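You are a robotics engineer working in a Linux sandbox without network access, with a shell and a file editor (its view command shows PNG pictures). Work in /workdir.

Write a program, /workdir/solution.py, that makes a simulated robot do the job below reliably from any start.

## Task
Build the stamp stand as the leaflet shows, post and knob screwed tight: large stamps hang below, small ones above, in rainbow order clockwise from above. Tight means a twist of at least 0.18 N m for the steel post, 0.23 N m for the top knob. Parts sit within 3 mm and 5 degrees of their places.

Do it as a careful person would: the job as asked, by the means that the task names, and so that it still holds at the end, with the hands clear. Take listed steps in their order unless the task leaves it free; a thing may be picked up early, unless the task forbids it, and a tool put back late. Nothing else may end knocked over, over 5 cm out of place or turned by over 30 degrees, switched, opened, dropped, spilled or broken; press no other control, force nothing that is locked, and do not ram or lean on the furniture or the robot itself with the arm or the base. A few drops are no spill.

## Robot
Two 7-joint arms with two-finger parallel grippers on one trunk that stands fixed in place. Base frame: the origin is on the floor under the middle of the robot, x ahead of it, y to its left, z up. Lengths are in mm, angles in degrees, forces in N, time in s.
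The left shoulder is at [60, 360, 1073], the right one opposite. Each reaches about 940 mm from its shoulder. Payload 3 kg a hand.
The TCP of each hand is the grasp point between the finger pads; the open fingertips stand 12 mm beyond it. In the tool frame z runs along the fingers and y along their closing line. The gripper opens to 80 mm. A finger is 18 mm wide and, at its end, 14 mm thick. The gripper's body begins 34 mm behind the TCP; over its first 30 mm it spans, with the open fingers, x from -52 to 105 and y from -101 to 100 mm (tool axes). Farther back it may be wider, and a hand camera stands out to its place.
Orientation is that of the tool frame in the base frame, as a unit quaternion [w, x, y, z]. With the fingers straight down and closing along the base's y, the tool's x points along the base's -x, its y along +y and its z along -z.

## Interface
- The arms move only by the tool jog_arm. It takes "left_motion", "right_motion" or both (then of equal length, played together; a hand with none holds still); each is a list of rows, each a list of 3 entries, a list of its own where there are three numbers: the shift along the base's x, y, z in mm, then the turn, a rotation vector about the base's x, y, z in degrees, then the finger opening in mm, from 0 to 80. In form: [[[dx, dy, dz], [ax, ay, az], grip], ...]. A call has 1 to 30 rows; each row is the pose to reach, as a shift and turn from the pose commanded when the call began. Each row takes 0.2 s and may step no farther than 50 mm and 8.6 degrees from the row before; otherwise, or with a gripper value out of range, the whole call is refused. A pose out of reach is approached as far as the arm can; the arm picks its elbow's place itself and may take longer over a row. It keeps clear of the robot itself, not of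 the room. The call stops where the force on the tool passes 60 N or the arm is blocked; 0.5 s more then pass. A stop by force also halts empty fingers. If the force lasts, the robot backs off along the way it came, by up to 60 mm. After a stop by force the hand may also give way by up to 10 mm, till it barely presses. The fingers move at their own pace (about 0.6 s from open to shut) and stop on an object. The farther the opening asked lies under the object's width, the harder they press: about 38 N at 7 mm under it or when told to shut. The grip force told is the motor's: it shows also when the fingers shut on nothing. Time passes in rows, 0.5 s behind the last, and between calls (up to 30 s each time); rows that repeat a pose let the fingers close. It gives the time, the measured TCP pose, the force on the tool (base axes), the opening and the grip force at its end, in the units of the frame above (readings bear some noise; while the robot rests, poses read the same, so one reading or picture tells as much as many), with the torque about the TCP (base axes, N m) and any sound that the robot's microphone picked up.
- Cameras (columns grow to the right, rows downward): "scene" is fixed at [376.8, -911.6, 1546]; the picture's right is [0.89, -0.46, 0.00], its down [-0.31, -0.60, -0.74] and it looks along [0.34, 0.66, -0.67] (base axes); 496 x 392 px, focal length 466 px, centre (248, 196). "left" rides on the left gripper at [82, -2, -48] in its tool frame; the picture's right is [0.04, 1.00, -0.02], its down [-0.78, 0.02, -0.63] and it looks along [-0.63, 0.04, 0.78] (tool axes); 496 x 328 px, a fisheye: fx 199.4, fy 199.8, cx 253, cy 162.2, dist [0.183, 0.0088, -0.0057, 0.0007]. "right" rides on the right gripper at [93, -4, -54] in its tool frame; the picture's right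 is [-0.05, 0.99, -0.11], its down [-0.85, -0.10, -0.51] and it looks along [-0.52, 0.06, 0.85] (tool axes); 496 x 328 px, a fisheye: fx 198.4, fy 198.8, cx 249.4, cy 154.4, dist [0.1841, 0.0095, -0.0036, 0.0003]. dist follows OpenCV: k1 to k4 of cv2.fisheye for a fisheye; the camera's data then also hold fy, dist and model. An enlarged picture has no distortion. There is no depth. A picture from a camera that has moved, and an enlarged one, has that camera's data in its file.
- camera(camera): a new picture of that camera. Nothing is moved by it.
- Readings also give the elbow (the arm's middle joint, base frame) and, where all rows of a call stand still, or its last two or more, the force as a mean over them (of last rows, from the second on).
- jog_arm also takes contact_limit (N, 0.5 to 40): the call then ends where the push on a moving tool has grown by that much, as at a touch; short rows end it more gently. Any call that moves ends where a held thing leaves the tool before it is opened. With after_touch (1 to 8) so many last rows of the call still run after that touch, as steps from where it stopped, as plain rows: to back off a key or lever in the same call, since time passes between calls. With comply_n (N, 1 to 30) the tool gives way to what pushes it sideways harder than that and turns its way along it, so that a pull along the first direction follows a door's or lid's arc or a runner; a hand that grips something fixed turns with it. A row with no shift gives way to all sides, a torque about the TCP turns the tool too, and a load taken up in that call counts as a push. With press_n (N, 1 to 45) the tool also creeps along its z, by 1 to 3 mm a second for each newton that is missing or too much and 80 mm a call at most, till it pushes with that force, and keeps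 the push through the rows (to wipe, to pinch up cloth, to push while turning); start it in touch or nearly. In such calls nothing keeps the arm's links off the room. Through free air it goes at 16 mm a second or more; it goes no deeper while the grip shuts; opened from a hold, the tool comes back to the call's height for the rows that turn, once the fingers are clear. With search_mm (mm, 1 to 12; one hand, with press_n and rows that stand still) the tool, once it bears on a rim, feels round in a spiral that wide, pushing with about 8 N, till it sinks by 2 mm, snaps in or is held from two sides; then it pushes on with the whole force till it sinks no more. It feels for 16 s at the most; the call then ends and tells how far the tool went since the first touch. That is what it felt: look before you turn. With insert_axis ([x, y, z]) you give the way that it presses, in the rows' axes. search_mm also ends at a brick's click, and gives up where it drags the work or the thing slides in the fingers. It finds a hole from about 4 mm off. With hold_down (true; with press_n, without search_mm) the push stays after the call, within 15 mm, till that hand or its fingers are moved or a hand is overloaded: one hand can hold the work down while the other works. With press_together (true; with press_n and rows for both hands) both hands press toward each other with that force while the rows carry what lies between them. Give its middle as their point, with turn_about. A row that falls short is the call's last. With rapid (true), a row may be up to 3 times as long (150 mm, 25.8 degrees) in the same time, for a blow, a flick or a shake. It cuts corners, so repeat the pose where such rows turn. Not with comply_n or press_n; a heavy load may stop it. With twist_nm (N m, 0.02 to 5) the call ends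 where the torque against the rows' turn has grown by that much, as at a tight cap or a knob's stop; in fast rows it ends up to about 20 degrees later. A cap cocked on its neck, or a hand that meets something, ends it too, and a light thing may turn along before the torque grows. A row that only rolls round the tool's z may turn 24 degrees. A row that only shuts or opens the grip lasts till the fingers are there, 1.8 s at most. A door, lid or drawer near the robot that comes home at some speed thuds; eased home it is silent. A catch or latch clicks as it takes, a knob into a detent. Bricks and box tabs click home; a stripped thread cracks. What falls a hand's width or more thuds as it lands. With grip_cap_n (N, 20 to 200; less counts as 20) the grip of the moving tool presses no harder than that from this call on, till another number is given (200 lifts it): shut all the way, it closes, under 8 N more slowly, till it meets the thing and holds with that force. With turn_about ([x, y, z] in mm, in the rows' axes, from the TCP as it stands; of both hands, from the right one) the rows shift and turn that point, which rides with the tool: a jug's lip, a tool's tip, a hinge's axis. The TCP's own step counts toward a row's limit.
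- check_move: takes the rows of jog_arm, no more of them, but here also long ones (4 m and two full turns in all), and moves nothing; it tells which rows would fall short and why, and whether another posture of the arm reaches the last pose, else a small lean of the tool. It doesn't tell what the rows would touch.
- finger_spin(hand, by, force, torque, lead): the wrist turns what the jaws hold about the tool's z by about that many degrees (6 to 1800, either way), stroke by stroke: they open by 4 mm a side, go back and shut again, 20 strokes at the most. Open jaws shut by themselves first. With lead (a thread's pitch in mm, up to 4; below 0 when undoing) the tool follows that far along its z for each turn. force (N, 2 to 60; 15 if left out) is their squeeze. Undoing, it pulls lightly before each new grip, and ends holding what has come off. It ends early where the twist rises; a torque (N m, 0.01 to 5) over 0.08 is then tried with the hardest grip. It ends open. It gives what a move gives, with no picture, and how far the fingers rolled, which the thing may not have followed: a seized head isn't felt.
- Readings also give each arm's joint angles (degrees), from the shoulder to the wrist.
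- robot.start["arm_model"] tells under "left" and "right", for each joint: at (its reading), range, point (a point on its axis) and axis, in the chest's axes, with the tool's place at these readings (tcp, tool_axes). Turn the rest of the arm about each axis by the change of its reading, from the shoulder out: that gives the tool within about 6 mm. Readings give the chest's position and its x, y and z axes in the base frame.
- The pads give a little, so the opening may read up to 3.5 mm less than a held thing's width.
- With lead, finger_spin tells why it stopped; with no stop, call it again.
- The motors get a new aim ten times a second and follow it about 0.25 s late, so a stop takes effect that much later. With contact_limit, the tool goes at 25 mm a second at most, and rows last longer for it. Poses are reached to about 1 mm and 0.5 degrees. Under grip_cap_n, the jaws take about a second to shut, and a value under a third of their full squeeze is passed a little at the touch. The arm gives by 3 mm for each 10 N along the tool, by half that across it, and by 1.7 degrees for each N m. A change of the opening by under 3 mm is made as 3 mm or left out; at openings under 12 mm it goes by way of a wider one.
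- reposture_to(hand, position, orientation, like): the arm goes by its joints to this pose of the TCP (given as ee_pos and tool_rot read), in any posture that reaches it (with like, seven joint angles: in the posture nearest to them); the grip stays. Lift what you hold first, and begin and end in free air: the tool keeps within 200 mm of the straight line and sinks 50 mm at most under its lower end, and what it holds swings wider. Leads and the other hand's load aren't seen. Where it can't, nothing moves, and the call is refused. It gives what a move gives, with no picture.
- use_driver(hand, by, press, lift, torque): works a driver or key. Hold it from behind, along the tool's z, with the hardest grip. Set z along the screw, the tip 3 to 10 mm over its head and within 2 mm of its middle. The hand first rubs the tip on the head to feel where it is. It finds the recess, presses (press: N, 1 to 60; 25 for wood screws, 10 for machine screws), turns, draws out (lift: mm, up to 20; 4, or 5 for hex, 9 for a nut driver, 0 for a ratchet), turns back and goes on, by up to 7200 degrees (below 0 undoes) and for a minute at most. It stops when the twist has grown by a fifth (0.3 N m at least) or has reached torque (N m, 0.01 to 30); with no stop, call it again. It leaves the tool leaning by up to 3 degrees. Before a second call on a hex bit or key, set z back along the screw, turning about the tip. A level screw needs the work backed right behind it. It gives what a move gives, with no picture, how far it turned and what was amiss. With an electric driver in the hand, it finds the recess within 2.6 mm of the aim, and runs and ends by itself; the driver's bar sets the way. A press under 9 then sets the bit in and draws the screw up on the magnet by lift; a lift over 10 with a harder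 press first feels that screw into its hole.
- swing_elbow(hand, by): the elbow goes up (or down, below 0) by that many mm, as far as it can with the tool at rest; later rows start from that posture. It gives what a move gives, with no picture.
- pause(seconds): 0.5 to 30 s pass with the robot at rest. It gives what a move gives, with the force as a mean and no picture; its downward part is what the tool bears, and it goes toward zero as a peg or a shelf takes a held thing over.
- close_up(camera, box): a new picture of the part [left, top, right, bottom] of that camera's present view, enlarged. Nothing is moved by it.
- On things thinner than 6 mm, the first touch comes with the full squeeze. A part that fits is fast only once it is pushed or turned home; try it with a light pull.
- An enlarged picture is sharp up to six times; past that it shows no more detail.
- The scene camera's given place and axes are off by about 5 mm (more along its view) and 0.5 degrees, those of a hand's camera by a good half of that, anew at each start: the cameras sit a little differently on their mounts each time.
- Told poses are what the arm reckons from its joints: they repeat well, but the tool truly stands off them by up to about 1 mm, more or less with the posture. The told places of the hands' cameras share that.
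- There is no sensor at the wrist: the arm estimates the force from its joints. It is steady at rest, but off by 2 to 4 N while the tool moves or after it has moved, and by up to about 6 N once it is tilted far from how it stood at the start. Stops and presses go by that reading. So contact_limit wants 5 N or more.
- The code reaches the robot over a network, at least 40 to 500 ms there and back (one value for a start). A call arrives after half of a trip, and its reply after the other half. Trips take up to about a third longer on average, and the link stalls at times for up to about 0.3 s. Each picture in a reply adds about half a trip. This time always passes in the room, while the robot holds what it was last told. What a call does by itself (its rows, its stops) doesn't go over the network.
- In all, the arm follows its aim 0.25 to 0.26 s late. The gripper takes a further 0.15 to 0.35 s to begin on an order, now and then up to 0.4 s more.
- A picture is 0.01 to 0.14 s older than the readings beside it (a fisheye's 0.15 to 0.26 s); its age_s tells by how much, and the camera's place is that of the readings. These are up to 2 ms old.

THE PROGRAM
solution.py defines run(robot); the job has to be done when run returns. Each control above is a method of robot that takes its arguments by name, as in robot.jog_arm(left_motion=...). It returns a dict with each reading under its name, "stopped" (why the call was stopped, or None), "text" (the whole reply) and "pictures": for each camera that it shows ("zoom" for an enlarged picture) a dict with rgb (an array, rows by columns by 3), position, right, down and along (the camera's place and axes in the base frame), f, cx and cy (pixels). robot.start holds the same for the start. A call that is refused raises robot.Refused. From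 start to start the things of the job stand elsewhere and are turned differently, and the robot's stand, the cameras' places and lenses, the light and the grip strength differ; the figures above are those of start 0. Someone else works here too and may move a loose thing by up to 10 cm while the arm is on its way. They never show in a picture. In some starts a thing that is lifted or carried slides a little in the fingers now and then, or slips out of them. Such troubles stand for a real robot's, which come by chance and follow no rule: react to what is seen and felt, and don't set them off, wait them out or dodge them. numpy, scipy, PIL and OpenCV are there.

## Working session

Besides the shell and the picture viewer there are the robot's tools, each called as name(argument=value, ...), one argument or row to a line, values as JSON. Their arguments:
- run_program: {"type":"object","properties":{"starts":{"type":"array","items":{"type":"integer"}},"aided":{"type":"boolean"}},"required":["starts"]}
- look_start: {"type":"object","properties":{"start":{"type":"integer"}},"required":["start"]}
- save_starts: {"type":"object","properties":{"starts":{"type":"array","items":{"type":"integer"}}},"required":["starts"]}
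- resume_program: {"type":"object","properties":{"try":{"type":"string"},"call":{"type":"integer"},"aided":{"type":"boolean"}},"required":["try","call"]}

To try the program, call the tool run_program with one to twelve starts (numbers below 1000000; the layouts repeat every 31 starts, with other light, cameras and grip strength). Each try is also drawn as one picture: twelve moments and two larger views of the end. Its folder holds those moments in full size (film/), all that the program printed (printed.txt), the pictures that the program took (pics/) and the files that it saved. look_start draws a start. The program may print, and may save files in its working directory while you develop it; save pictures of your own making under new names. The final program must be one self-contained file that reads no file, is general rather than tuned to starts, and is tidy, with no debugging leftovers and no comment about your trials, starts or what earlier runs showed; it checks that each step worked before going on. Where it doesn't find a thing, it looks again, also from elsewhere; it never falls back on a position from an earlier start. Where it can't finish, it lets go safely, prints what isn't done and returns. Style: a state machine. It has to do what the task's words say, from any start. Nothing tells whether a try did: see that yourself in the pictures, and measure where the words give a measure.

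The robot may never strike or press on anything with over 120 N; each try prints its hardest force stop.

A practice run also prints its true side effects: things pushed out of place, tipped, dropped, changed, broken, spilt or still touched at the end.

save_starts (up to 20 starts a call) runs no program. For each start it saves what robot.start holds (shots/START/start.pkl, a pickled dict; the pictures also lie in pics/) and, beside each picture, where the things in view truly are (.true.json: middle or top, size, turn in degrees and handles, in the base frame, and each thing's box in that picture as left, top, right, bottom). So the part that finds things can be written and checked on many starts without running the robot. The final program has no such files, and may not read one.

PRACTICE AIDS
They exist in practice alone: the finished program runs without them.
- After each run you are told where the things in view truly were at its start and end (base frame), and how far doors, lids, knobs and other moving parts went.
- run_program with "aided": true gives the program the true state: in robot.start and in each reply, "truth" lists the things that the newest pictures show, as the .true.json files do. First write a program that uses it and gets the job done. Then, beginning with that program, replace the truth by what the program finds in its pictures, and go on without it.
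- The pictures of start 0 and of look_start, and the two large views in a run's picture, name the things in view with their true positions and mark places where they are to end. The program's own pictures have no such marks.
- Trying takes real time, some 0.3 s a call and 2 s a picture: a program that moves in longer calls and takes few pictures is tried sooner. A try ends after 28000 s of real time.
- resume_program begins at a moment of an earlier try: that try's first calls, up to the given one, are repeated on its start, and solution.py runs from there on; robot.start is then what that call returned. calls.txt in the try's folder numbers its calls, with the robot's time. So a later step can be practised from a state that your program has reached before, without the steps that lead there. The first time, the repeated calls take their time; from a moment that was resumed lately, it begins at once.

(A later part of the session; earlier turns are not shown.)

View /workdir/runs/039_start227/film.png

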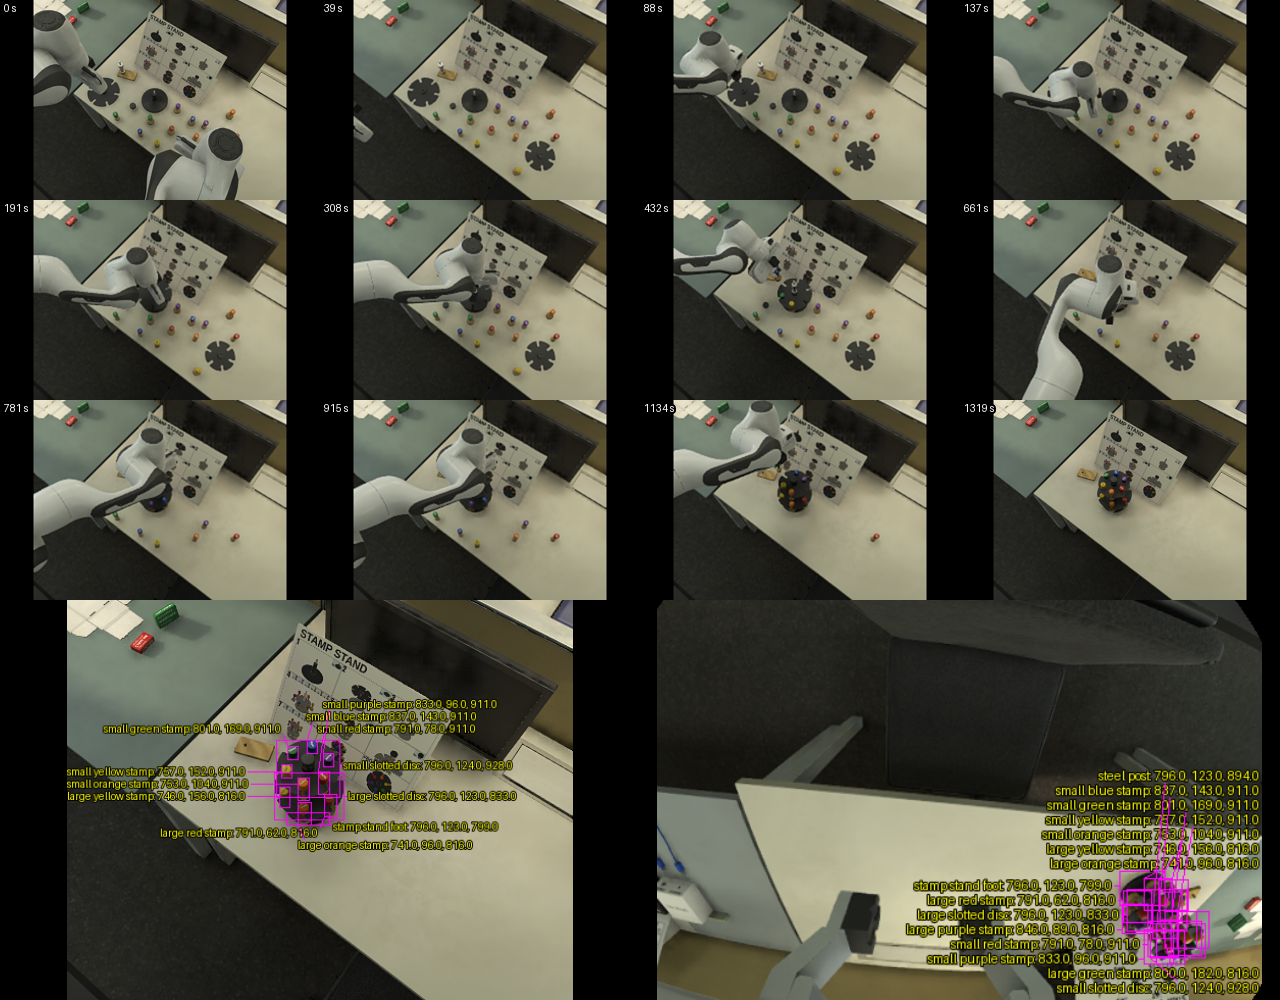

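```bash
cd /workdir/dev && ./mk final && cat > lint.py <<'E'
import ast,re,collections
src=open('/workdir/solution.py').read(); tree=ast.parse(src)
words=collections.Counter(re.findall(r'[A-Za-z_]\w*',re.sub(r'""".*?"""','',src,flags=re.S)))
for n in ast.walk(tree):
    if isinstance(n,(ast.FunctionDef,ast.ClassDef)) and words[n.name]<2: print('unused def',n.name)
    if isinstance(n,ast.Name) and isinstance(n.ctx,ast.Store) and words[n.id]<2: print('unused name',n.id,n.lineno)
    if isinstance(n,ast.Attribute) and isinstance(n.ctx,ast.Store) and words[n.attr]<2: print('unused attr',n.attr)
    if isinstance(n,(ast.Import,ast.ImportFrom)):
        for a in n.names:
            if words[a.asname or a.name]<2: print('unused import',a.name)
    if isinstance(n,ast.FunctionDef):
        loads={m.id for m in ast.walk(n) if isinstance(m,ast.Name) and isinstance(m.ctx,ast.Load)}
        for m in ast.walk(n):
            if isinstance(m,ast.Name) and isinstance(m.ctx,ast.Store) and m.id not in loads and m.id!='_': print('unused local',n.name,m.id)
        for a in n.args.args:
            if a.arg not in loads and a.arg!='self': print('unused arg',n.name,a.arg)
import builtins
defined=set(dir(builtins))|{m.id for m in ast.walk(tree) if isinstance(m,ast.Name) and isinstance(m.ctx,ast.Store)}|{m.name for m in ast.walk(tree) if isinstance(m,(ast.FunctionDef,ast.ClassDef,ast.ExceptHandler))}|{m.arg for m in ast.walk(tree) if isinstance(m,ast.arg)}|{a.asname or a.name for m in ast.walk(tree) if isinstance(m,(ast.Import,ast.ImportFrom)) for a in m.names}
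print('undefined',{m.id for m in ast.walk(tree) if isinstance(m,ast.Name)}-defined)
L=src.split('\n'); print(len(L),'lines;',[(w,sum(len(l)>w for l in L)) for w in (100,120,130,140)])
E
python3 lint.py; awk 'length>120 {print FILENAME": "FNR": "$0}' a_shapes.py b_vision.py c_find.py d_arm.py | cut -c1-200
```

```text
unused def __str__
undefined set()
2452 lines; [(100, 268), (120, 65), (130, 16), (140, 0)]
b_vision.py: 16:         for half_width, inner, outer, back, front in ((9, 0, 14.5, -8, 12), (10, 8, 21, -17, -8), (10.5, 12, 27, -34, -17)):
b_vision.py: 59:             "steel": np.float32(grey * np.clip(5 * abs(1 - value / (ground + 1)) - 0.4, 0, 1) * np.clip(value / 40 - 1, 0.2, 1)),
b_vision.py: 101:             seen &= (points[..., 0] < 0) | (abs(crossing[..., 1]) > LEAFLET_WIDTH / 2 + 3) | (crossing[..., 2] > LEAFLET_LENGTH + 3)
b_vision.py: 248:         return ((self.material == "black") | (self.material == "wood") & (self.local[:, 2] < 2)) & (beyond.mean(-1) < 75)
b_vision.py: 258:     spread = sum(np.degrees(np.arcsin(min(1.0, np.hypot(p.radius, p.height / 2) / norm(p.centre - eye)))) for p in (a, b))
c_find.py: 21:         seen = [(view.shows(pixels), sample(view.stuff["black"], pixels)) for view in views for pixels in [view.project(grid)]]
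c_find.py: 34:     back, side, yaw = (a.ravel() for a in np.meshgrid(np.arange(60.0, 300, 6), np.arange(-240.0, 241, 10), np.arange(-27.0, 28, 3)))
c_find.py: 94:         tilts = [turn(Z * yaw) @ turn(Y * (90 + slant)) for slant in slants for yaw in range(0, 360, 6 if part.kind == "post" else 12)]
c_find.py: 131:                                          for height in np.arange(low + 3, high, 11.0) for side in (-1, 1)])[..., None, None]
c_find.py: 146:     shifts = np.concatenate([np.outer(np.arange(-20, 21, 1.5), post.axis) + np.cross(post.axis, Z) * aside for aside in range(-5, 6)])
c_find.py: 171:             votes = sum(view.sees(keys) * (view.likeness(view.project(keys), material, part.hues) - 0.25) for view in views)
c_find.py: 184:         elif len(spot) < variants and all(norm(shift - s) > 0.45 * radius or T[:3, 2] @ U[:3, 2] < 0.94 for s, U in spot):
c_find.py: 192:     spokes = heading(angles[:, None, None] + np.arange(0, 360, 60)[:, None]) * (disc.radius - np.array([[5], [11], [17]]))
c_find.py: 239:     return np.array([fit([part.at(part.T)], [view], desk_freedoms(part), others, reach) if can_tell(part, view, others) else 0.0
c_find.py: 271:     """The places on the desk where the part seems to be, each with a rating. Only a thorough search finds fallen parts."""
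c_find.py: 272:     ways = [(desk + BLOCK_HEIGHT * part.scale, False)] * (part.kind == "post") + [(desk, False)] + [(desk, True)] * thorough
c_find.py: 304:         trials = sorted((trial for trial in trials if abs(trial.scale / scale - 1) < 0.13), key=lambda trial: -trial.score)
c_find.py: 311:     pixels = [(view, view.project(stamp.point(61.0) + RING * 5)) for view in views if Outline(stamp, view, others).share > 0.2]
c_find.py: 331:     guesses = [(0, 0, 0.04, 2.5, 0.06)] + [(drop, swung, 0.08, 4.0, 0.03) for drop in (0, 6, 12, 18, 24) for swung in (0, 15, -15)]
c_find.py: 336:         if fit([trial], [view], [slide(Z), slide(closing), play * slide(across), pivot(closing), *spin], others, reach) > to_beat:
d_arm.py: 7: FOREARM_BALLS = ((0, 0), (0, 75), (70, 0), (70, 60), (140, 20), (210, 0), (280, 0))  # from the wrist: toward the elbow, to the left
d_arm.py: 93:         """The middles of balls that fill the wrist and the forearm, with the elbow swung from the top by each swivel."""
d_arm.py: 97:         elbow = 0.6 * self.shoulder + 0.4 * flange + bend * heading(swivels)[:, :2] @ [Z, heading(self.azimuth(flange) + 90)]
d_arm.py: 104:         return low - leeway <= self.roll(T) <= high + leeway and LEAST_STRETCH - leeway < self.stretch(T) < MOST_STRETCH + leeway / 4
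d_arm.py: 112:         return [pose(start[:3, 3] + k * shift, turn(lean + k * (end_lean - lean)) @ tool_axes(yaw + k * (end_yaw - yaw)))
d_arm.py: 148:         return "every row is in reach" in self.robot.check_move(**{f"{self.hand}_motion": self.rows(self.T, poses)})["text"]
d_arm.py: 174:         return norm(self.T[:3, 3] - T[:3, 3]) < tolerance and norm(turn_vector(self.T[:3, :3] @ T[:3, :3].T)) < tolerance
d_arm.py: 196:         rim = centre + radius * np.array([across, -across, np.cross(unit(centre), across), np.cross(across, unit(centre))])
```

```bash
cd /workdir/dev && cp ../solution.py /tmp/before.py && cat > wrap.py <<'E'
import re,sys
def split(l):
    ind=len(l)-len(l.lstrip()); stack=[]; q=None; opts=[]
    for i,c in enumerate(l):
        if q:
            if c==q: q=None
            continue
        if c=='"': q=c
        elif c in '([{': stack.append(i)
        elif c in ')]}':
            if stack: stack.pop()
        elif c==' ' and stack:
            rest=l[i+1:]; pr=None
            for k,p in (('for ',0),('if ',1),('and ',1),('or ',1),('+ ',4),('| ',3),('& ',3),('* ',5)):
                if rest.startswith(k): pr=p
            if pr is None and l[i-1]==',': pr=2
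            if pr is not None:
                a,b=l[:i],' '*(stack[-1]+1)+rest
                if max(len(a),len(b))<=120: opts.append((len(stack)*2+pr+abs(len(a)-len(b))/60,a,b))
    return min(opts) if opts else None
for f in 'a_shapes b_vision c_find d_arm e_scene f_plan g_job'.split():
    out=[]
    for n,l in enumerate(open(f+'.py').read().split('\n')):
        if len(l)>120:
            s=None if '"""' in l or '  # ' in l else split(l)
            if s and s[0]<5.5: out+=s[1:]; print(s[1]);print(s[2]); continue
            print('!!',f,l)
        out.append(l)
    if sys.argv[1:]: open(f+'.py','w').write('\n'.join(out))
E
python3 wrap.py
```

```text
        for half_width, inner, outer, back, front in ((9, 0, 14.5, -8, 12), (10, 8, 21, -17, -8),
                                                      (10.5, 12, 27, -34, -17)):
!! b_vision             "steel": np.float32(grey * np.clip(5 * abs(1 - value / (ground + 1)) - 0.4, 0, 1) * np.clip(value / 40 - 1, 0.2, 1)),
!! b_vision             seen &= (points[..., 0] < 0) | (abs(crossing[..., 1]) > LEAFLET_WIDTH / 2 + 3) | (crossing[..., 2] > LEAFLET_LENGTH + 3)
        return ((self.material == "black") | (self.material == "wood")
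                & (self.local[:, 2] < 2)) & (beyond.mean(-1) < 75)
    spread = sum(np.degrees(np.arcsin(min(1.0, np.hypot(p.radius, p.height / 2) / norm(p.centre - eye))))
                 for p in (a, b))
        seen = [(view.shows(pixels), sample(view.stuff["black"], pixels))
                for view in views for pixels in [view.project(grid)]]
!! c_find     back, side, yaw = (a.ravel() for a in np.meshgrid(np.arange(60.0, 300, 6), np.arange(-240.0, 241, 10), np.arange(-27.0, 28, 3)))
        tilts = [turn(Z * yaw) @ turn(Y * (90 + slant)) for slant in slants
                 for yaw in range(0, 360, 6 if part.kind == "post" else 12)]
                                         for height in np.arange(low + 3, high, 11.0) for side in (-1, 1)])[..., None,
                                                                                                            None]
    shifts = np.concatenate([np.outer(np.arange(-20, 21, 1.5), post.axis) + np.cross(post.axis, Z) * aside
                             for aside in range(-5, 6)])
            votes = sum(view.sees(keys) * (view.likeness(view.project(keys), material, part.hues) - 0.25)
                        for view in views)
        elif len(spot) < variants and all(norm(shift - s) > 0.45 * radius or T[:3, 2] @ U[:3, 2] < 0.94
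                                          for s, U in spot):
!! c_find     spokes = heading(angles[:, None, None] + np.arange(0, 360, 60)[:, None]) * (disc.radius - np.array([[5], [11], [17]]))
    return np.array([fit([part.at(part.T)], [view], desk_freedoms(part), others, reach)
                     if can_tell(part, view, others) else 0.0
!! c_find     """The places on the desk where the part seems to be, each with a rating. Only a thorough search finds fallen parts."""
!! c_find     ways = [(desk + BLOCK_HEIGHT * part.scale, False)] * (part.kind == "post") + [(desk, False)] + [(desk, True)] * thorough
        trials = sorted((trial for trial in trials if abs(trial.scale / scale - 1) < 0.13),
                        key=lambda trial: -trial.score)
    pixels = [(view, view.project(stamp.point(61.0) + RING * 5))
              for view in views if Outline(stamp, view, others).share > 0.2]
    guesses = [(0, 0, 0.04, 2.5, 0.06)] + [(drop, swung, 0.08, 4.0, 0.03)
                                           for drop in (0, 6, 12, 18, 24) for swung in (0, 15, -15)]
        if fit([trial], [view], [slide(Z), slide(closing), play * slide(across), pivot(closing), *spin],
               others, reach) > to_beat:
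!! d_arm FOREARM_BALLS = ((0, 0), (0, 75), (70, 0), (70, 60), (140, 20), (210, 0), (280, 0))  # from the wrist: toward the elbow, to the left
!! d_arm         """The middles of balls that fill the wrist and the forearm, with the elbow swung from the top by each swivel."""
!! d_arm         elbow = 0.6 * self.shoulder + 0.4 * flange + bend * heading(swivels)[:, :2] @ [Z, heading(self.azimuth(flange) + 90)]
!! d_arm         return low - leeway <= self.roll(T) <= high + leeway and LEAST_STRETCH - leeway < self.stretch(T) < MOST_STRETCH + leeway / 4
!! d_arm         return [pose(start[:3, 3] + k * shift, turn(lean + k * (end_lean - lean)) @ tool_axes(yaw + k * (end_yaw - yaw)))
!! d_arm         return "every row is in reach" in self.robot.check_move(**{f"{self.hand}_motion": self.rows(self.T, poses)})["text"]
!! d_arm         return norm(self.T[:3, 3] - T[:3, 3]) < tolerance and norm(turn_vector(self.T[:3, :3] @ T[:3, :3].T)) < tolerance
!! d_arm         rim = centre + radius * np.array([across, -across, np.cross(unit(centre), across), np.cross(across, unit(centre))])
    "large disc": ("foot", SHOULDER), "post": ("large disc", HUB_TOP), "large stamp": ("large disc",
                                                                                       PLATE - HEAD_UNDER),
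    "small disc": ("post", SHOULDER), "knob": ("small disc", HUB_TOP), "small stamp": ("small disc",
                                                                                       PLATE - HEAD_UNDER),
                future.stand += [part.at(turned(future.place_of(part), Z * angle, self.foot.origin))
                                 for angle in (0, 30)]
        if doubtful and score >= SURE_FIT and part.kind not in SCREWED and part.shows_two_sides(view.eye,
                                                                                                part.only_seen_from):
                           and all(norm(guess.centre - mirage.centre) > 40
                                   for mirage in self.mirages if mirage.kind == guess.kind)]
                     and view.elevation(part.origin) > LOW_SIGHT and Outline(part, view,
                                                                             [*self.known, *held]).share > 0.3]
            fits = (self.fit_stand(part, part.T, view, held, 5.0, least)
                    for least in (FINE_FIT, SURE_FIT) for part in shown)
                    self.stand_known = self.fit_stand(lead, self.likeliest_turn(lead, origin, view),
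                                                      view, held, 12.0, least)
!! f_plan             room = min(room, np.sqrt((np.maximum(abs(near.T - middles[..., None]) - halves[..., None], 0) ** 2).sum(1).min()))
!! f_plan                 arm is other and norm(T[:3, 3] - last[:3, 3]) < 15 and norm(turn_vector(T[:3, :3].T @ last[:3, :3])) < 16
        return Grasp(extra + self.cost(arm, way_to_grip(part, T), points, width + SPARE_OPENING),
                     part, arm, tilt, T, width)
        tilts = GRASP_TILTS.get(part.kind.split()[-1], GRASP_TILTS["other"]) if slides_freely(part, LIFT * Z,
                                                                                              points) else ()
!! f_plan             found.append(self.grasp(part, arm, tilt, T, 2 * radius, around, gap + 0.25 * abs(wrap(skew, 180)) * norm(part.axis[:2])))
            return grasps or cheapest(grasp for short in (4.0, 7.5)
                                      for grasp in self.upright_grasps(part, points, short))
            steepest_first = (self.lying_grasps(part, points, GRIP_PIECE[part.kind], [tilt], range(0, 360, 15))
                              for tilt in MAKESHIFT_TILTS)
        ways = [(piece, skews) for piece, (material, radius, _, _) in enumerate(part.cylinders())
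                if material != "light" and radius < 25]
!! f_plan             options.append(([other for other in self.scene.loose if other is not wanted.part and self.hinders(other, wanted)], wanted))
!! f_plan         """A shift of the whole stand over free desk, after which one of the parts can be got at; None if there is none."""
                    and all(slides_freely(part, shift * 1.1, points)
                            for part in scene.stand) and later.clearing_move(due)):
        return any(self.room(grasp.arm, T, points, grasp.width + SPARE_OPENING) < SURE_ROOM
                   for T in way_to_grip(grasp.part, grasp.T))
                if len(tried) < 60 and norm(spot - arm.shoulder) < 950 and all(norm(spot - other) > 30
                                                                               for other in tried):
                    yield from ((place, spin)
                                for cost, spin in options[:None if lean > 45 else 1] if cost < EASY_COST + 4)
!! g_job         """Takes the working arm to the goal if there is a clear way and it can go on from there. Tells whether it did."""
            if any(self.go(pose([x, np.clip(arm.T[1, 3], -500, 500), FREE_HEIGHT], arm.T[:3, :3]))
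                   for x in (450.0, 560.0)):
!! g_job         """Takes a wide view of the desk round a spot. Returns it in a list, which is empty if the hand can't get there."""
            return [self.go_and_look(np.array([*spot[:2], self.scene.desk]), roll, 240.0
                                     if self.scene.stand_known else 320.0)]
            T = turned(shifted(T, part.origin - before[part][:3, 3]),
                       swing(before[part][:3, 2], part.axis), part.origin)
!! g_job         """Notes that the part now rides with the hand. Unless the opening says otherwise, the fingers have squared it."""
            return self.planner.way_in(self.part, spot
                                       if on_desk else self.scene.place_of(self.part), self.hold, self.spin, on_desk)
        poses = [shifted(turned(start, start[:3, 2] * a), -Z * (sink + (sink > 0) * THREAD_PITCH * a / 360))
                 for a in angles]
        desk, scale = np.mean(list(self.measures.values()), 0) if self.calibrated else (find_desk_height(self.views),
                                                                                        1.0)
        outlooks = [(last_seen, roll) for roll in SEARCH_ROLLS] + [(spot, roll) for roll in SEARCH_ROLLS[:2]
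                                                                   for spot in SEARCH_GRID]
            if not scene.sits_well(self.part, 1.8, most_angle) and self.corrections[correction,
                                                                                    self.part] < MOST_CORRECTIONS:
!! g_job             if part.upright and norm(part.origin - scene.foot.origin) < 260 and not planner.is_handy(part) and planner.any_grasps(part):
        angle, snug = self.stroke(self.roll_left(), 3.0 if gently else 12.0, 6.0, twist_nm=PROOF_TWIST
                                  if gently else SNUG_TWIST)
        move_together(scene.stand,
                      turned(pose((arm.T - start)[:3, 3] * [1, 1, 0]), Z * bearing(motion[:3, 0]), arm.T[:3, 3]))
!! g_job         """Finds out anew how the stand is turned, after the hand has twisted it, from a side where a hung stamp shows."""
```

```bash
cd /workdir/dev && cat c_find.py; sed -n 240,262p b_vision.py
```

```text
# ---------------------------------------------------------------- finding things

WORK_AREA = ((240.0, 1060.0), (-900.0, 700.0))
LEAFLET_COLUMNS, LEAFLET_ROWS = (-132.0, 0.0, 132.0), (36.0, 64.0, 118.0, 208.0)
LEAFLET_UPRIGHTS, LEAFLET_RULES = (-196.3, -65.4, 65.4, 196.3), (10.0, 95.7, 181.4, 267.0)
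OTHER_SIZE = {"large stamp": "small stamp", "small stamp": "large stamp"}
POOR_FIT, GOOD_FIT, SURE_FIT, FINE_FIT, CLEAR_FIT = 0.38, 0.5, 0.6, 0.72, 0.85


def work_grid(step, z):
    x, y = np.meshgrid(*(np.arange(low, high, step) for low, high in WORK_AREA), indexing="ij")
    return np.stack([x, y, np.full_like(x, z)], -1)


def find_desk_height(views):
    """The level at which neighbouring views agree best on what is dark."""
    def discord(z):
        grid, differing, shared = work_grid(6.0, z), 0.0, 1.0
        seen = [(view.shows(pixels), sample(view.stuff["black"], pixels)) for view in views for pixels in [view.project(grid)]]
        for (shown_a, a), (shown_b, b) in zip(seen, seen[1:]):
            differing += abs(a - b)[shown_a & shown_b].sum()
            shared += (shown_a & shown_b).sum()
        return differing / shared

    eye = min(view.T[2, 3] for view in views)
    rough = min(np.arange(eye - 560, eye - 240, 10.0), key=discord)
    return min(rough + np.arange(-8.0, 9.0, 2.0), key=discord)


def find_leaflet(views, foot):
    """The pose of the leaflet's lower edge (x away from the reader), by its grid of pictures."""
    back, side, yaw = (a.ravel() for a in np.meshgrid(np.arange(60.0, 300, 6), np.arange(-240.0, 241, 10), np.arange(-27.0, 28, 3)))
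    away, left = heading(yaw), heading(yaw + 90)
    edge = foot.origin + back[:, None] * away + side[:, None] * left
    slope = away * np.sin(np.radians(LEAFLET_LEAN)) + Z * np.cos(np.radians(LEAFLET_LEAN))
    total, count = np.zeros(len(yaw)), np.full(len(yaw), 6.0)
    for view in views:
        light = cv2.GaussianBlur(view.rgb.min(2), (0, 0), 2.5)
        for column, row in itertools.product(LEAFLET_COLUMNS, LEAFLET_ROWS):
            pixels = view.project(edge + slope * row + left * (column + np.array([0, -52, 52]))[:, None, None])
            ink, *paper = sample(light, pixels)
            shown = view.shows(pixels).all(0)
            total += shown * np.clip(np.minimum(*paper) - ink, -20, 70)
            count += shown
    rating = total / count
    if rating.max() < 20:
        return None
    weights = np.maximum(rating - 0.93 * rating.max(), 0)
    return pose(np.average(edge, 0, weights), turn(Z * np.average(yaw, 0, weights)))


def refine_leaflet(leaflet, views):
    """The leaflet's pose, scaled to its size, by the thin lines between its pictures."""
    marks = [(0, y, z) for y in LEAFLET_UPRIGHTS for z in np.linspace(LEAFLET_RULES[0], LEAFLET_RULES[-1], 30)]
    marks += [(0, y, z) for z in LEAFLET_RULES for y in np.linspace(LEAFLET_UPRIGHTS[0], LEAFLET_UPRIGHTS[-1], 30)]
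    marks = np.array(marks) @ turn(Y * LEAFLET_LEAN).T
    lines = [np.minimum(cv2.morphologyEx(view.rgb.mean(2), cv2.MORPH_BLACKHAT, np.ones((5, 5))), 10) for view in views]
    lines = [cv2.GaussianBlur(image, (0, 0), 1.3) - cv2.GaussianBlur(image, (0, 0), 5.0) for image in lines]

    def changed(change):
        return leaflet @ pose([*change[:2], 0], turn(Z * change[2]) * change[3])

    def blankness(change):
        points = apply(changed(change), marks)
        return -sum(sample(image, pixels)[view.shows(pixels)].sum()
                    for view, image in zip(views, lines) for pixels in [view.project(points)])

    bounds = [(-30, 30), (-25, 25), (-6, 6), (0.9, 1.1)]
    return changed(optimize.differential_evolution(blankness, bounds, popsize=25, seed=0, polish=False).x)


def find_block(post, views):
    """The pose of the wooden block that the post comes on, scaled to its size."""
    def wood_seen(T):
        points = apply(T, BLOCK_TOP)
        return sum(view.tint(view.project(points), WARM)[view.sees(points)].sum() for view in views)

    return max((pose(post.origin, turn(Z * yaw) * post.scale) for yaw in range(0, 360, 3)), key=wood_seen)


def resting_poses(part, fallen):
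    """The ways in which the part can rest on a level z = 0, with its key piece over the origin."""
    if not fallen:
        tilts = [np.eye(3)]
    elif part.kind in PLATES:
        tilts = []
    else:
        (_, foot_radius, _, foot_top), *_ = cylinders = part.cylinders()
        _, key_radius, key_low, key_top = cylinders[KEY_PIECE[part.kind]]
        spans = [key_top - foot_top] if part.colour else [np.inf] + [key_low] * (part.kind == "knob")
        slants = np.degrees(np.arctan2(foot_radius - key_radius, spans))
        tilts = [turn(Z * yaw) @ turn(Y * (90 + slant)) for slant in slants for yaw in range(0, 360, 6 if part.kind == "post" else 12)]
        tilts += [turn(Y * 180)] * (part.kind == "knob")
    _, _, low, high = part.cylinders()[KEY_PIECE[part.kind]]
    poses = []
    for R in tilts:
        key = R[:, 2] * (low + high) / 2
        poses.append(pose([-key[0], -key[1], -part.at(pose(rotation=R)).lowest], R))
    return poses


def likeness_at(part, shifts, views):
    """For each shift of the part, how well the views show its materials there and not around it."""
    total, count = np.zeros(len(shifts)), np.full(len(shifts), 0.3)
    spokes = heading(np.arange(0.0, 360.0, 17.2 if part.kind in PLATES else 36.0))[:, None]
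    rings = ((0.85 if part.kind in PLATES else 0.62, 0), (1.08, 5))
    pieces = [piece for piece in part.cylinders() if piece[1] > 0.3 * part.radius and piece[0] != "light"]
    for view in views:
        rating, shown = 0.0, view.sees(part.centre + shifts, 8)
        for material, radius, low, high in pieces:
            middle = part.origin + part.axis * (low + high) / 2 + shifts[shown]
            ray = unit(middle - view.eye)
            side = unit(np.cross(ray, part.axis))
            cosine = abs(ray @ part.axis)[:, None]
            length = (high - low) / 2 * np.sqrt(1 - np.minimum(cosine, 1) ** 2) + radius * cosine
            inside, outside = (
                view.likeness(view.project(middle + spokes[..., :1] * side * (radius * share + more)
                                           + spokes[..., 1:2] * np.cross(ray, side) * (length * share + more)),
                              material, part.hues).mean(0) for share, more in rings)
            rating = rating + (inside - outside) / len(pieces)
        total[shown] += rating
        count += shown
    return total / count


def halo_at(post, shifts, views):
    """For each shift of the lying post, how well the views show the band of shade along its flanks."""
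    height, radius, side = np.transpose([(height, radius, side) for _, radius, low, high in post.cylinders()
                                         for height in np.arange(low + 3, high, 11.0) for side in (-1, 1)])[..., None, None]
    total, count = np.zeros(len(shifts)), np.full(len(shifts), 0.3)
    for view in views:
        shown = view.sees(post.centre + shifts, 8)
        spine = post.origin + shifts[shown] + post.axis * height
        outward = side * unit(np.cross(post.centre + shifts[shown] - view.eye, post.axis))
        flank, beyond = spine + outward * radius, spine + outward * (radius + 16)
        total[shown] += (view.sees(flank) * sample(view.stuff["steel"], view.project(flank))
                         - sample(view.stuff["steel"], view.project(beyond)) / 2).mean(0)
        count += shown
    return total / count


def on_its_edges(post, views):
    """The nearby pose of the lying post, with either end ahead, that has the most edges under its outline."""
    shifts = np.concatenate([np.outer(np.arange(-20, 21, 1.5), post.axis) + np.cross(post.axis, Z) * aside for aside in range(-5, 6)])
    options = []
    for angle in (end + off for end in (0, 180) for off in np.arange(-7.5, 8, 2.5)):
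        trial, edges = post.at(turned(post.T, Z * angle, post.centre)), np.zeros(len(shifts))
        for outline in (Outline(trial, view) for view in views):
            strength = outline.strength(outline.view.project(outline.points() + shifts[:, None]))
            edges += np.minimum(strength, 16).sum(-1) * outline.share / max(1, len(outline.local))
        options.append((edges.max(), shifted(trial.T, shifts[edges.argmax()])))
    return post.at(max(options, key=lambda option: option[0])[1])


def rivals(part, others):
    """The other parts that could be mistaken for this one."""
    return [other for other in others if other is not part and (other.colour or not part.colour)]


def candidates(part, views, level, fallen=False, others=(), most=7, variants=1):
    """Likely poses of a part that rests on the given level: so many variants at each of the likeliest spots."""
    material, radius, low, high = part.cylinders()[KEY_PIECE[part.kind]]
    rated, shifts = [], {}
    for T in resting_poses(part, fallen):
        height = round(T[2, 3] + T[2, 2] * (low + high) / 2)
        if height not in shifts:
            grid = work_grid(3.0 + radius / 20, level).reshape(-1, 3)
            keys = grid + Z * height
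            votes = sum(view.sees(keys) * (view.likeness(view.project(keys), material, part.hues) - 0.25) for view in views)
            grid = grid[votes > 0]
            for other in rivals(part, others):
                grid = grid[other.distance(grid + Z * height) > 0.5 * min(radius, 12.0)]
            shifts[height] = grid
        if len(shifts[height]):
            rating = (halo_at if fallen and material == "steel" else likeness_at)(part.at(T), shifts[height], views)
            rated += [(rating[k], shifts[height][k], T) for k in np.argsort(-rating)[:600] if rating[k] > 0.12]
    spots = []
    for _, shift, T in sorted(rated, key=lambda entry: -entry[0]):
        spot = next((spot for spot in spots if norm(shift - spot[0][0]) < 1.2 * radius), None)
        if spot is None:
            spots += [[(shift, T)]] * (len(spots) < most)
        elif len(spot) < variants and all(norm(shift - s) > 0.45 * radius or T[:3, 2] @ U[:3, 2] < 0.94 for s, U in spot):
            spot.append((shift, T))
    return [part.at(shifted(T, shift)) for spot in spots for shift, T in spot]


def turn_to_slots(disc, views):
    """Turns a disc to where its slots show in the views."""
    angles = np.arange(-30.0, 30.0, 1.5)
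    spokes = heading(angles[:, None, None] + np.arange(0, 360, 60)[:, None]) * (disc.radius - np.array([[5], [11], [17]]))
    points = apply(disc.T, spokes + Z * PLATE / 2)
    light = sum((view.shows(pixels) * (1 - sample(view.stuff["black"], pixels))).sum((1, 2))
                for view in views for pixels in [view.project(points)])
    disc.T = turned(disc.T, disc.axis * angles[ndimage.gaussian_filter1d(light, 2, mode="wrap").argmax()])


def desk_freedoms(part):
    """How a resting part may be fitted. A plate is so wide that the hand's small error in height shows on it."""
    may_turn = "disc" in part.kind or not part.upright
    return ON_DESK + (pivot(Z),) * may_turn + (0.15 * slide(Z),) * (part.kind in PLATES)


def fit_resting(part, views, others, reach):
    """Fits a part that rests on a level. A disc that fits badly may have been turned."""
    if fit([part], views, desk_freedoms(part), others, reach) < CLEAR_FIT and "disc" in part.kind:
        second = part.at(part.T)
        turn_to_slots(second, views)
        if fit([second], views, desk_freedoms(part), others) > part.score + 0.03:
            part.T, part.score = second.T, second.score
    return part.score


def fit_loose(part, views, others, reach):
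    """Fits a part that rests on the desk. A disc that doesn't fit lying flat may lean on something."""
    fit_resting(part, views, others, reach)
    if "disc" in part.kind and part.score < CLEAR_FIT and all(view.pins_down(part.centre) for view in views):
        leaning = part.at(part.T)
        for span in (14.0, 8.0, 4.0):
            turn_to_slots(leaning, views)
            fit([leaning], views, [way(axis) for way in (slide, pivot) for axis in (X, Y, Z)], others, span)
        if leaning.score > max(part.score + 0.1, 0.75) and angle_between(leaning.axis, part.axis) > 2.5:
            part.T, part.score = leaning.T, leaning.score
    return part.score


def can_tell(part, view, others):
    """Whether the view shows enough of the part to know it by. The post has only its shape to go by."""
    share = Outline(part, view, others).share
    if part.kind == "post":
        return share > 0.65 and abs(unit(view.eye - part.centre) @ part.axis) < 0.92
    return share > 0.3


def single_scores(part, views, others):
    """How well the part fits each view by itself."""
    reach = min(4.0, guess_reach(part))
    return np.array([fit([part.at(part.T)], [view], desk_freedoms(part), others, reach) if can_tell(part, view, others) else 0.0
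                     for view in views])


def guess_reach(part):
    """How far off a guess of the part may be."""
    return 14.0 if part.kind in PLATES else 2.0 if part.kind == "post" and not part.upright else 6.0


def witnesses(part, views, others):
    """Fits a part that has been guessed at, and returns the views that bear it out."""
    if fit_loose(part, views, others, guess_reach(part)) < POOR_FIT:
        return []
    spine = np.array([part.origin + part.axis * (low + high) / 2 for _, _, low, high in part.cylinders()])
    if any(other.distance(spine).min() < 2 for other in rivals(part, others)):
        return []
    scores = single_scores(part, views, others)
    if part.kind in OTHER_SIZE and scores.max() >= SURE_FIT:
        twin = part.at(part.T)
        twin.kind = OTHER_SIZE[part.kind]
        if single_scores(twin, views, others)[scores > 0].sum() > scores.sum() + 0.02:
            return []
    return [view for view, score in zip(views, scores) if score >= SURE_FIT]


def stands_on_wood(part, views):
    ring = part.origin + RING * (part.radius + 9)
    wood = np.concatenate([sample(view.stuff["wood"], view.project(ring))[view.sees(ring)] for view in views])
    return wood.sum() > 0.4 * len(wood)


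def sightings(part, views, desk, others, thorough):
    """The places on the desk where the part seems to be, each with a rating. Only a thorough search finds fallen parts."""
    ways = [(desk + BLOCK_HEIGHT * part.scale, False)] * (part.kind == "post") + [(desk, False)] + [(desk, True)] * thorough
    for level, fallen in ways:
        variants = {"knob": (1, 30), "post": (5, 1)}.get(part.kind, (1, 2))[fallen]
        for guess in candidates(part, views, level, fallen, others, variants=variants):
            if fallen and part.kind == "post":
                guess = on_its_edges(guess, views)
            seen_in = witnesses(guess, views, others)
            two_sided = any(guess.shows_two_sides(a.eye, b.eye) for a, b in itertools.combinations(seen_in, 2))
            if seen_in and (thorough or two_sided or guess.score > 0.8):
                guess.only_seen_from = None if two_sided else seen_in[0].eye
                on_its_level = part.kind != "post" or (level > desk) == stands_on_wood(guess, views)
                rating = guess.score - 0.3 * (len(seen_in) < min(2, len(views))) - 0.15 * (not on_its_level)
                yield rating - 0.1 * fallen, guess
                if rating > CLEAR_FIT:
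                    return


def rough_fit(part, view):
    """The part fitted to one view with its size left free, which needs no calibrated camera."""
    trial = part.at(part.T)
    for reach in (18.0, 10.0, 4.0):
        if "disc" in part.kind:
            turn_to_slots(trial, [view])
        fit([trial], [view], (*desk_freedoms(trial), GROW), reach=reach)
    return trial


def first_sight(kind, scale, views, desk, others):
    """Finds the foot or a disc before the cameras are calibrated."""
    found = []
    for guess in candidates(Part(kind, pose(), scale), views, desk, others=others, most=5):
        trials = [rough_fit(guess, view) for view in views if Outline(guess, view).share > 0.6]
        trials = sorted((trial for trial in trials if abs(trial.scale / scale - 1) < 0.13), key=lambda trial: -trial.score)
        if trials and trials[0].score > GOOD_FIT:
            found.append((np.mean([trial.score for trial in trials[:2]]), trials[0]))
    return max(found, key=lambda entry: entry[0])[1] if found else None


def hue_of(stamp, views, others):
    pixels = [(view, view.project(stamp.point(61.0) + RING * 5)) for view in views if Outline(stamp, view, others).share > 0.2]
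    hues = [hue for view, at in pixels for hue in sample(view.hue, at, nearest=True)[view.tint(at, stamp.hues) > 0.3]]
    return np.median(hues) if hues else stamp.hue


def tell_colours_apart(stamps):
    """Gives the stamps of each size their colours in the order of their hues."""
    for kind in OTHER_SIZE:
        tier = sorted((stamp for stamp in stamps if stamp.kind == kind), key=lambda stamp: RAINBOW.index(stamp.colour))
        seen = sorted(((stamp.hue, stamp.T) for stamp in tier), key=lambda entry: entry[0])
        for stamp, (hue, T) in zip(tier, seen):
            stamp.hue, stamp.T = hue, T


def measure_hold(part, hold, view, others):
    """The pose of a held part in the tool frame, which may have slid or swung since it was gripped."""
    closing = view.tool[:3, 1]
    across = unit(np.cross(closing, Z))
    spin = [pivot((view.tool @ hold)[:3, 2])] * ("disc" in part.kind)
    best, to_beat = hold, GOOD_FIT
    guesses = [(0, 0, 0.04, 2.5, 0.06)] + [(drop, swung, 0.08, 4.0, 0.03) for drop in (0, 6, 12, 18, 24) for swung in (0, 15, -15)]
    for drop, swung, play, reach, lead in guesses:
        trial = part.at(shifted(turned(view.tool @ hold, closing * swung, view.tool[:3, 3]), -drop * Z))
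        if spin:
            turn_to_slots(trial, [view])
        if fit([trial], [view], [slide(Z), slide(closing), play * slide(across), pivot(closing), *spin], others, reach) > to_beat:
            best, to_beat = inverse(view.tool) @ trial.T, trial.score + lead
        if trial.score > CLEAR_FIT:
            break
    return best
        """For each outline point, whether the picture has its edge right there."""
        hits = self.found.copy()
        hits[self.found] = abs(self.misses()) < max(1.0, 0.6 * self.view.pixels_per_mm(self.part.centre))
        return hits

    def in_the_dark(self):
        """For each outline point, whether it is black or rubber against a dark ground, where no edge need show."""
        beyond = sample(self.view.rgb, self.view.project(self.points()) + 3 * self.normals)
        return ((self.material == "black") | (self.material == "wood") & (self.local[:, 2] < 2)) & (beyond.mean(-1) < 75)


def borne_out(outlines):
    """The share of the outlines that the pictures confirm."""
    hits, dark = (np.concatenate(column) for column in zip(*((o.hits(), o.in_the_dark()) for o in outlines)))
    return float(hits.sum() / (len(hits) - 0.7 * (dark & ~hits).sum()))


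def overlap_in_view(a, b, eye):
    spread = sum(np.degrees(np.arcsin(min(1.0, np.hypot(p.radius, p.height / 2) / norm(p.centre - eye)))) for p in (a, b))
    return angle_between(a.centre - eye, b.centre - eye) < spread


def robust_step(misses, spreads, tolerance, so_far):
```

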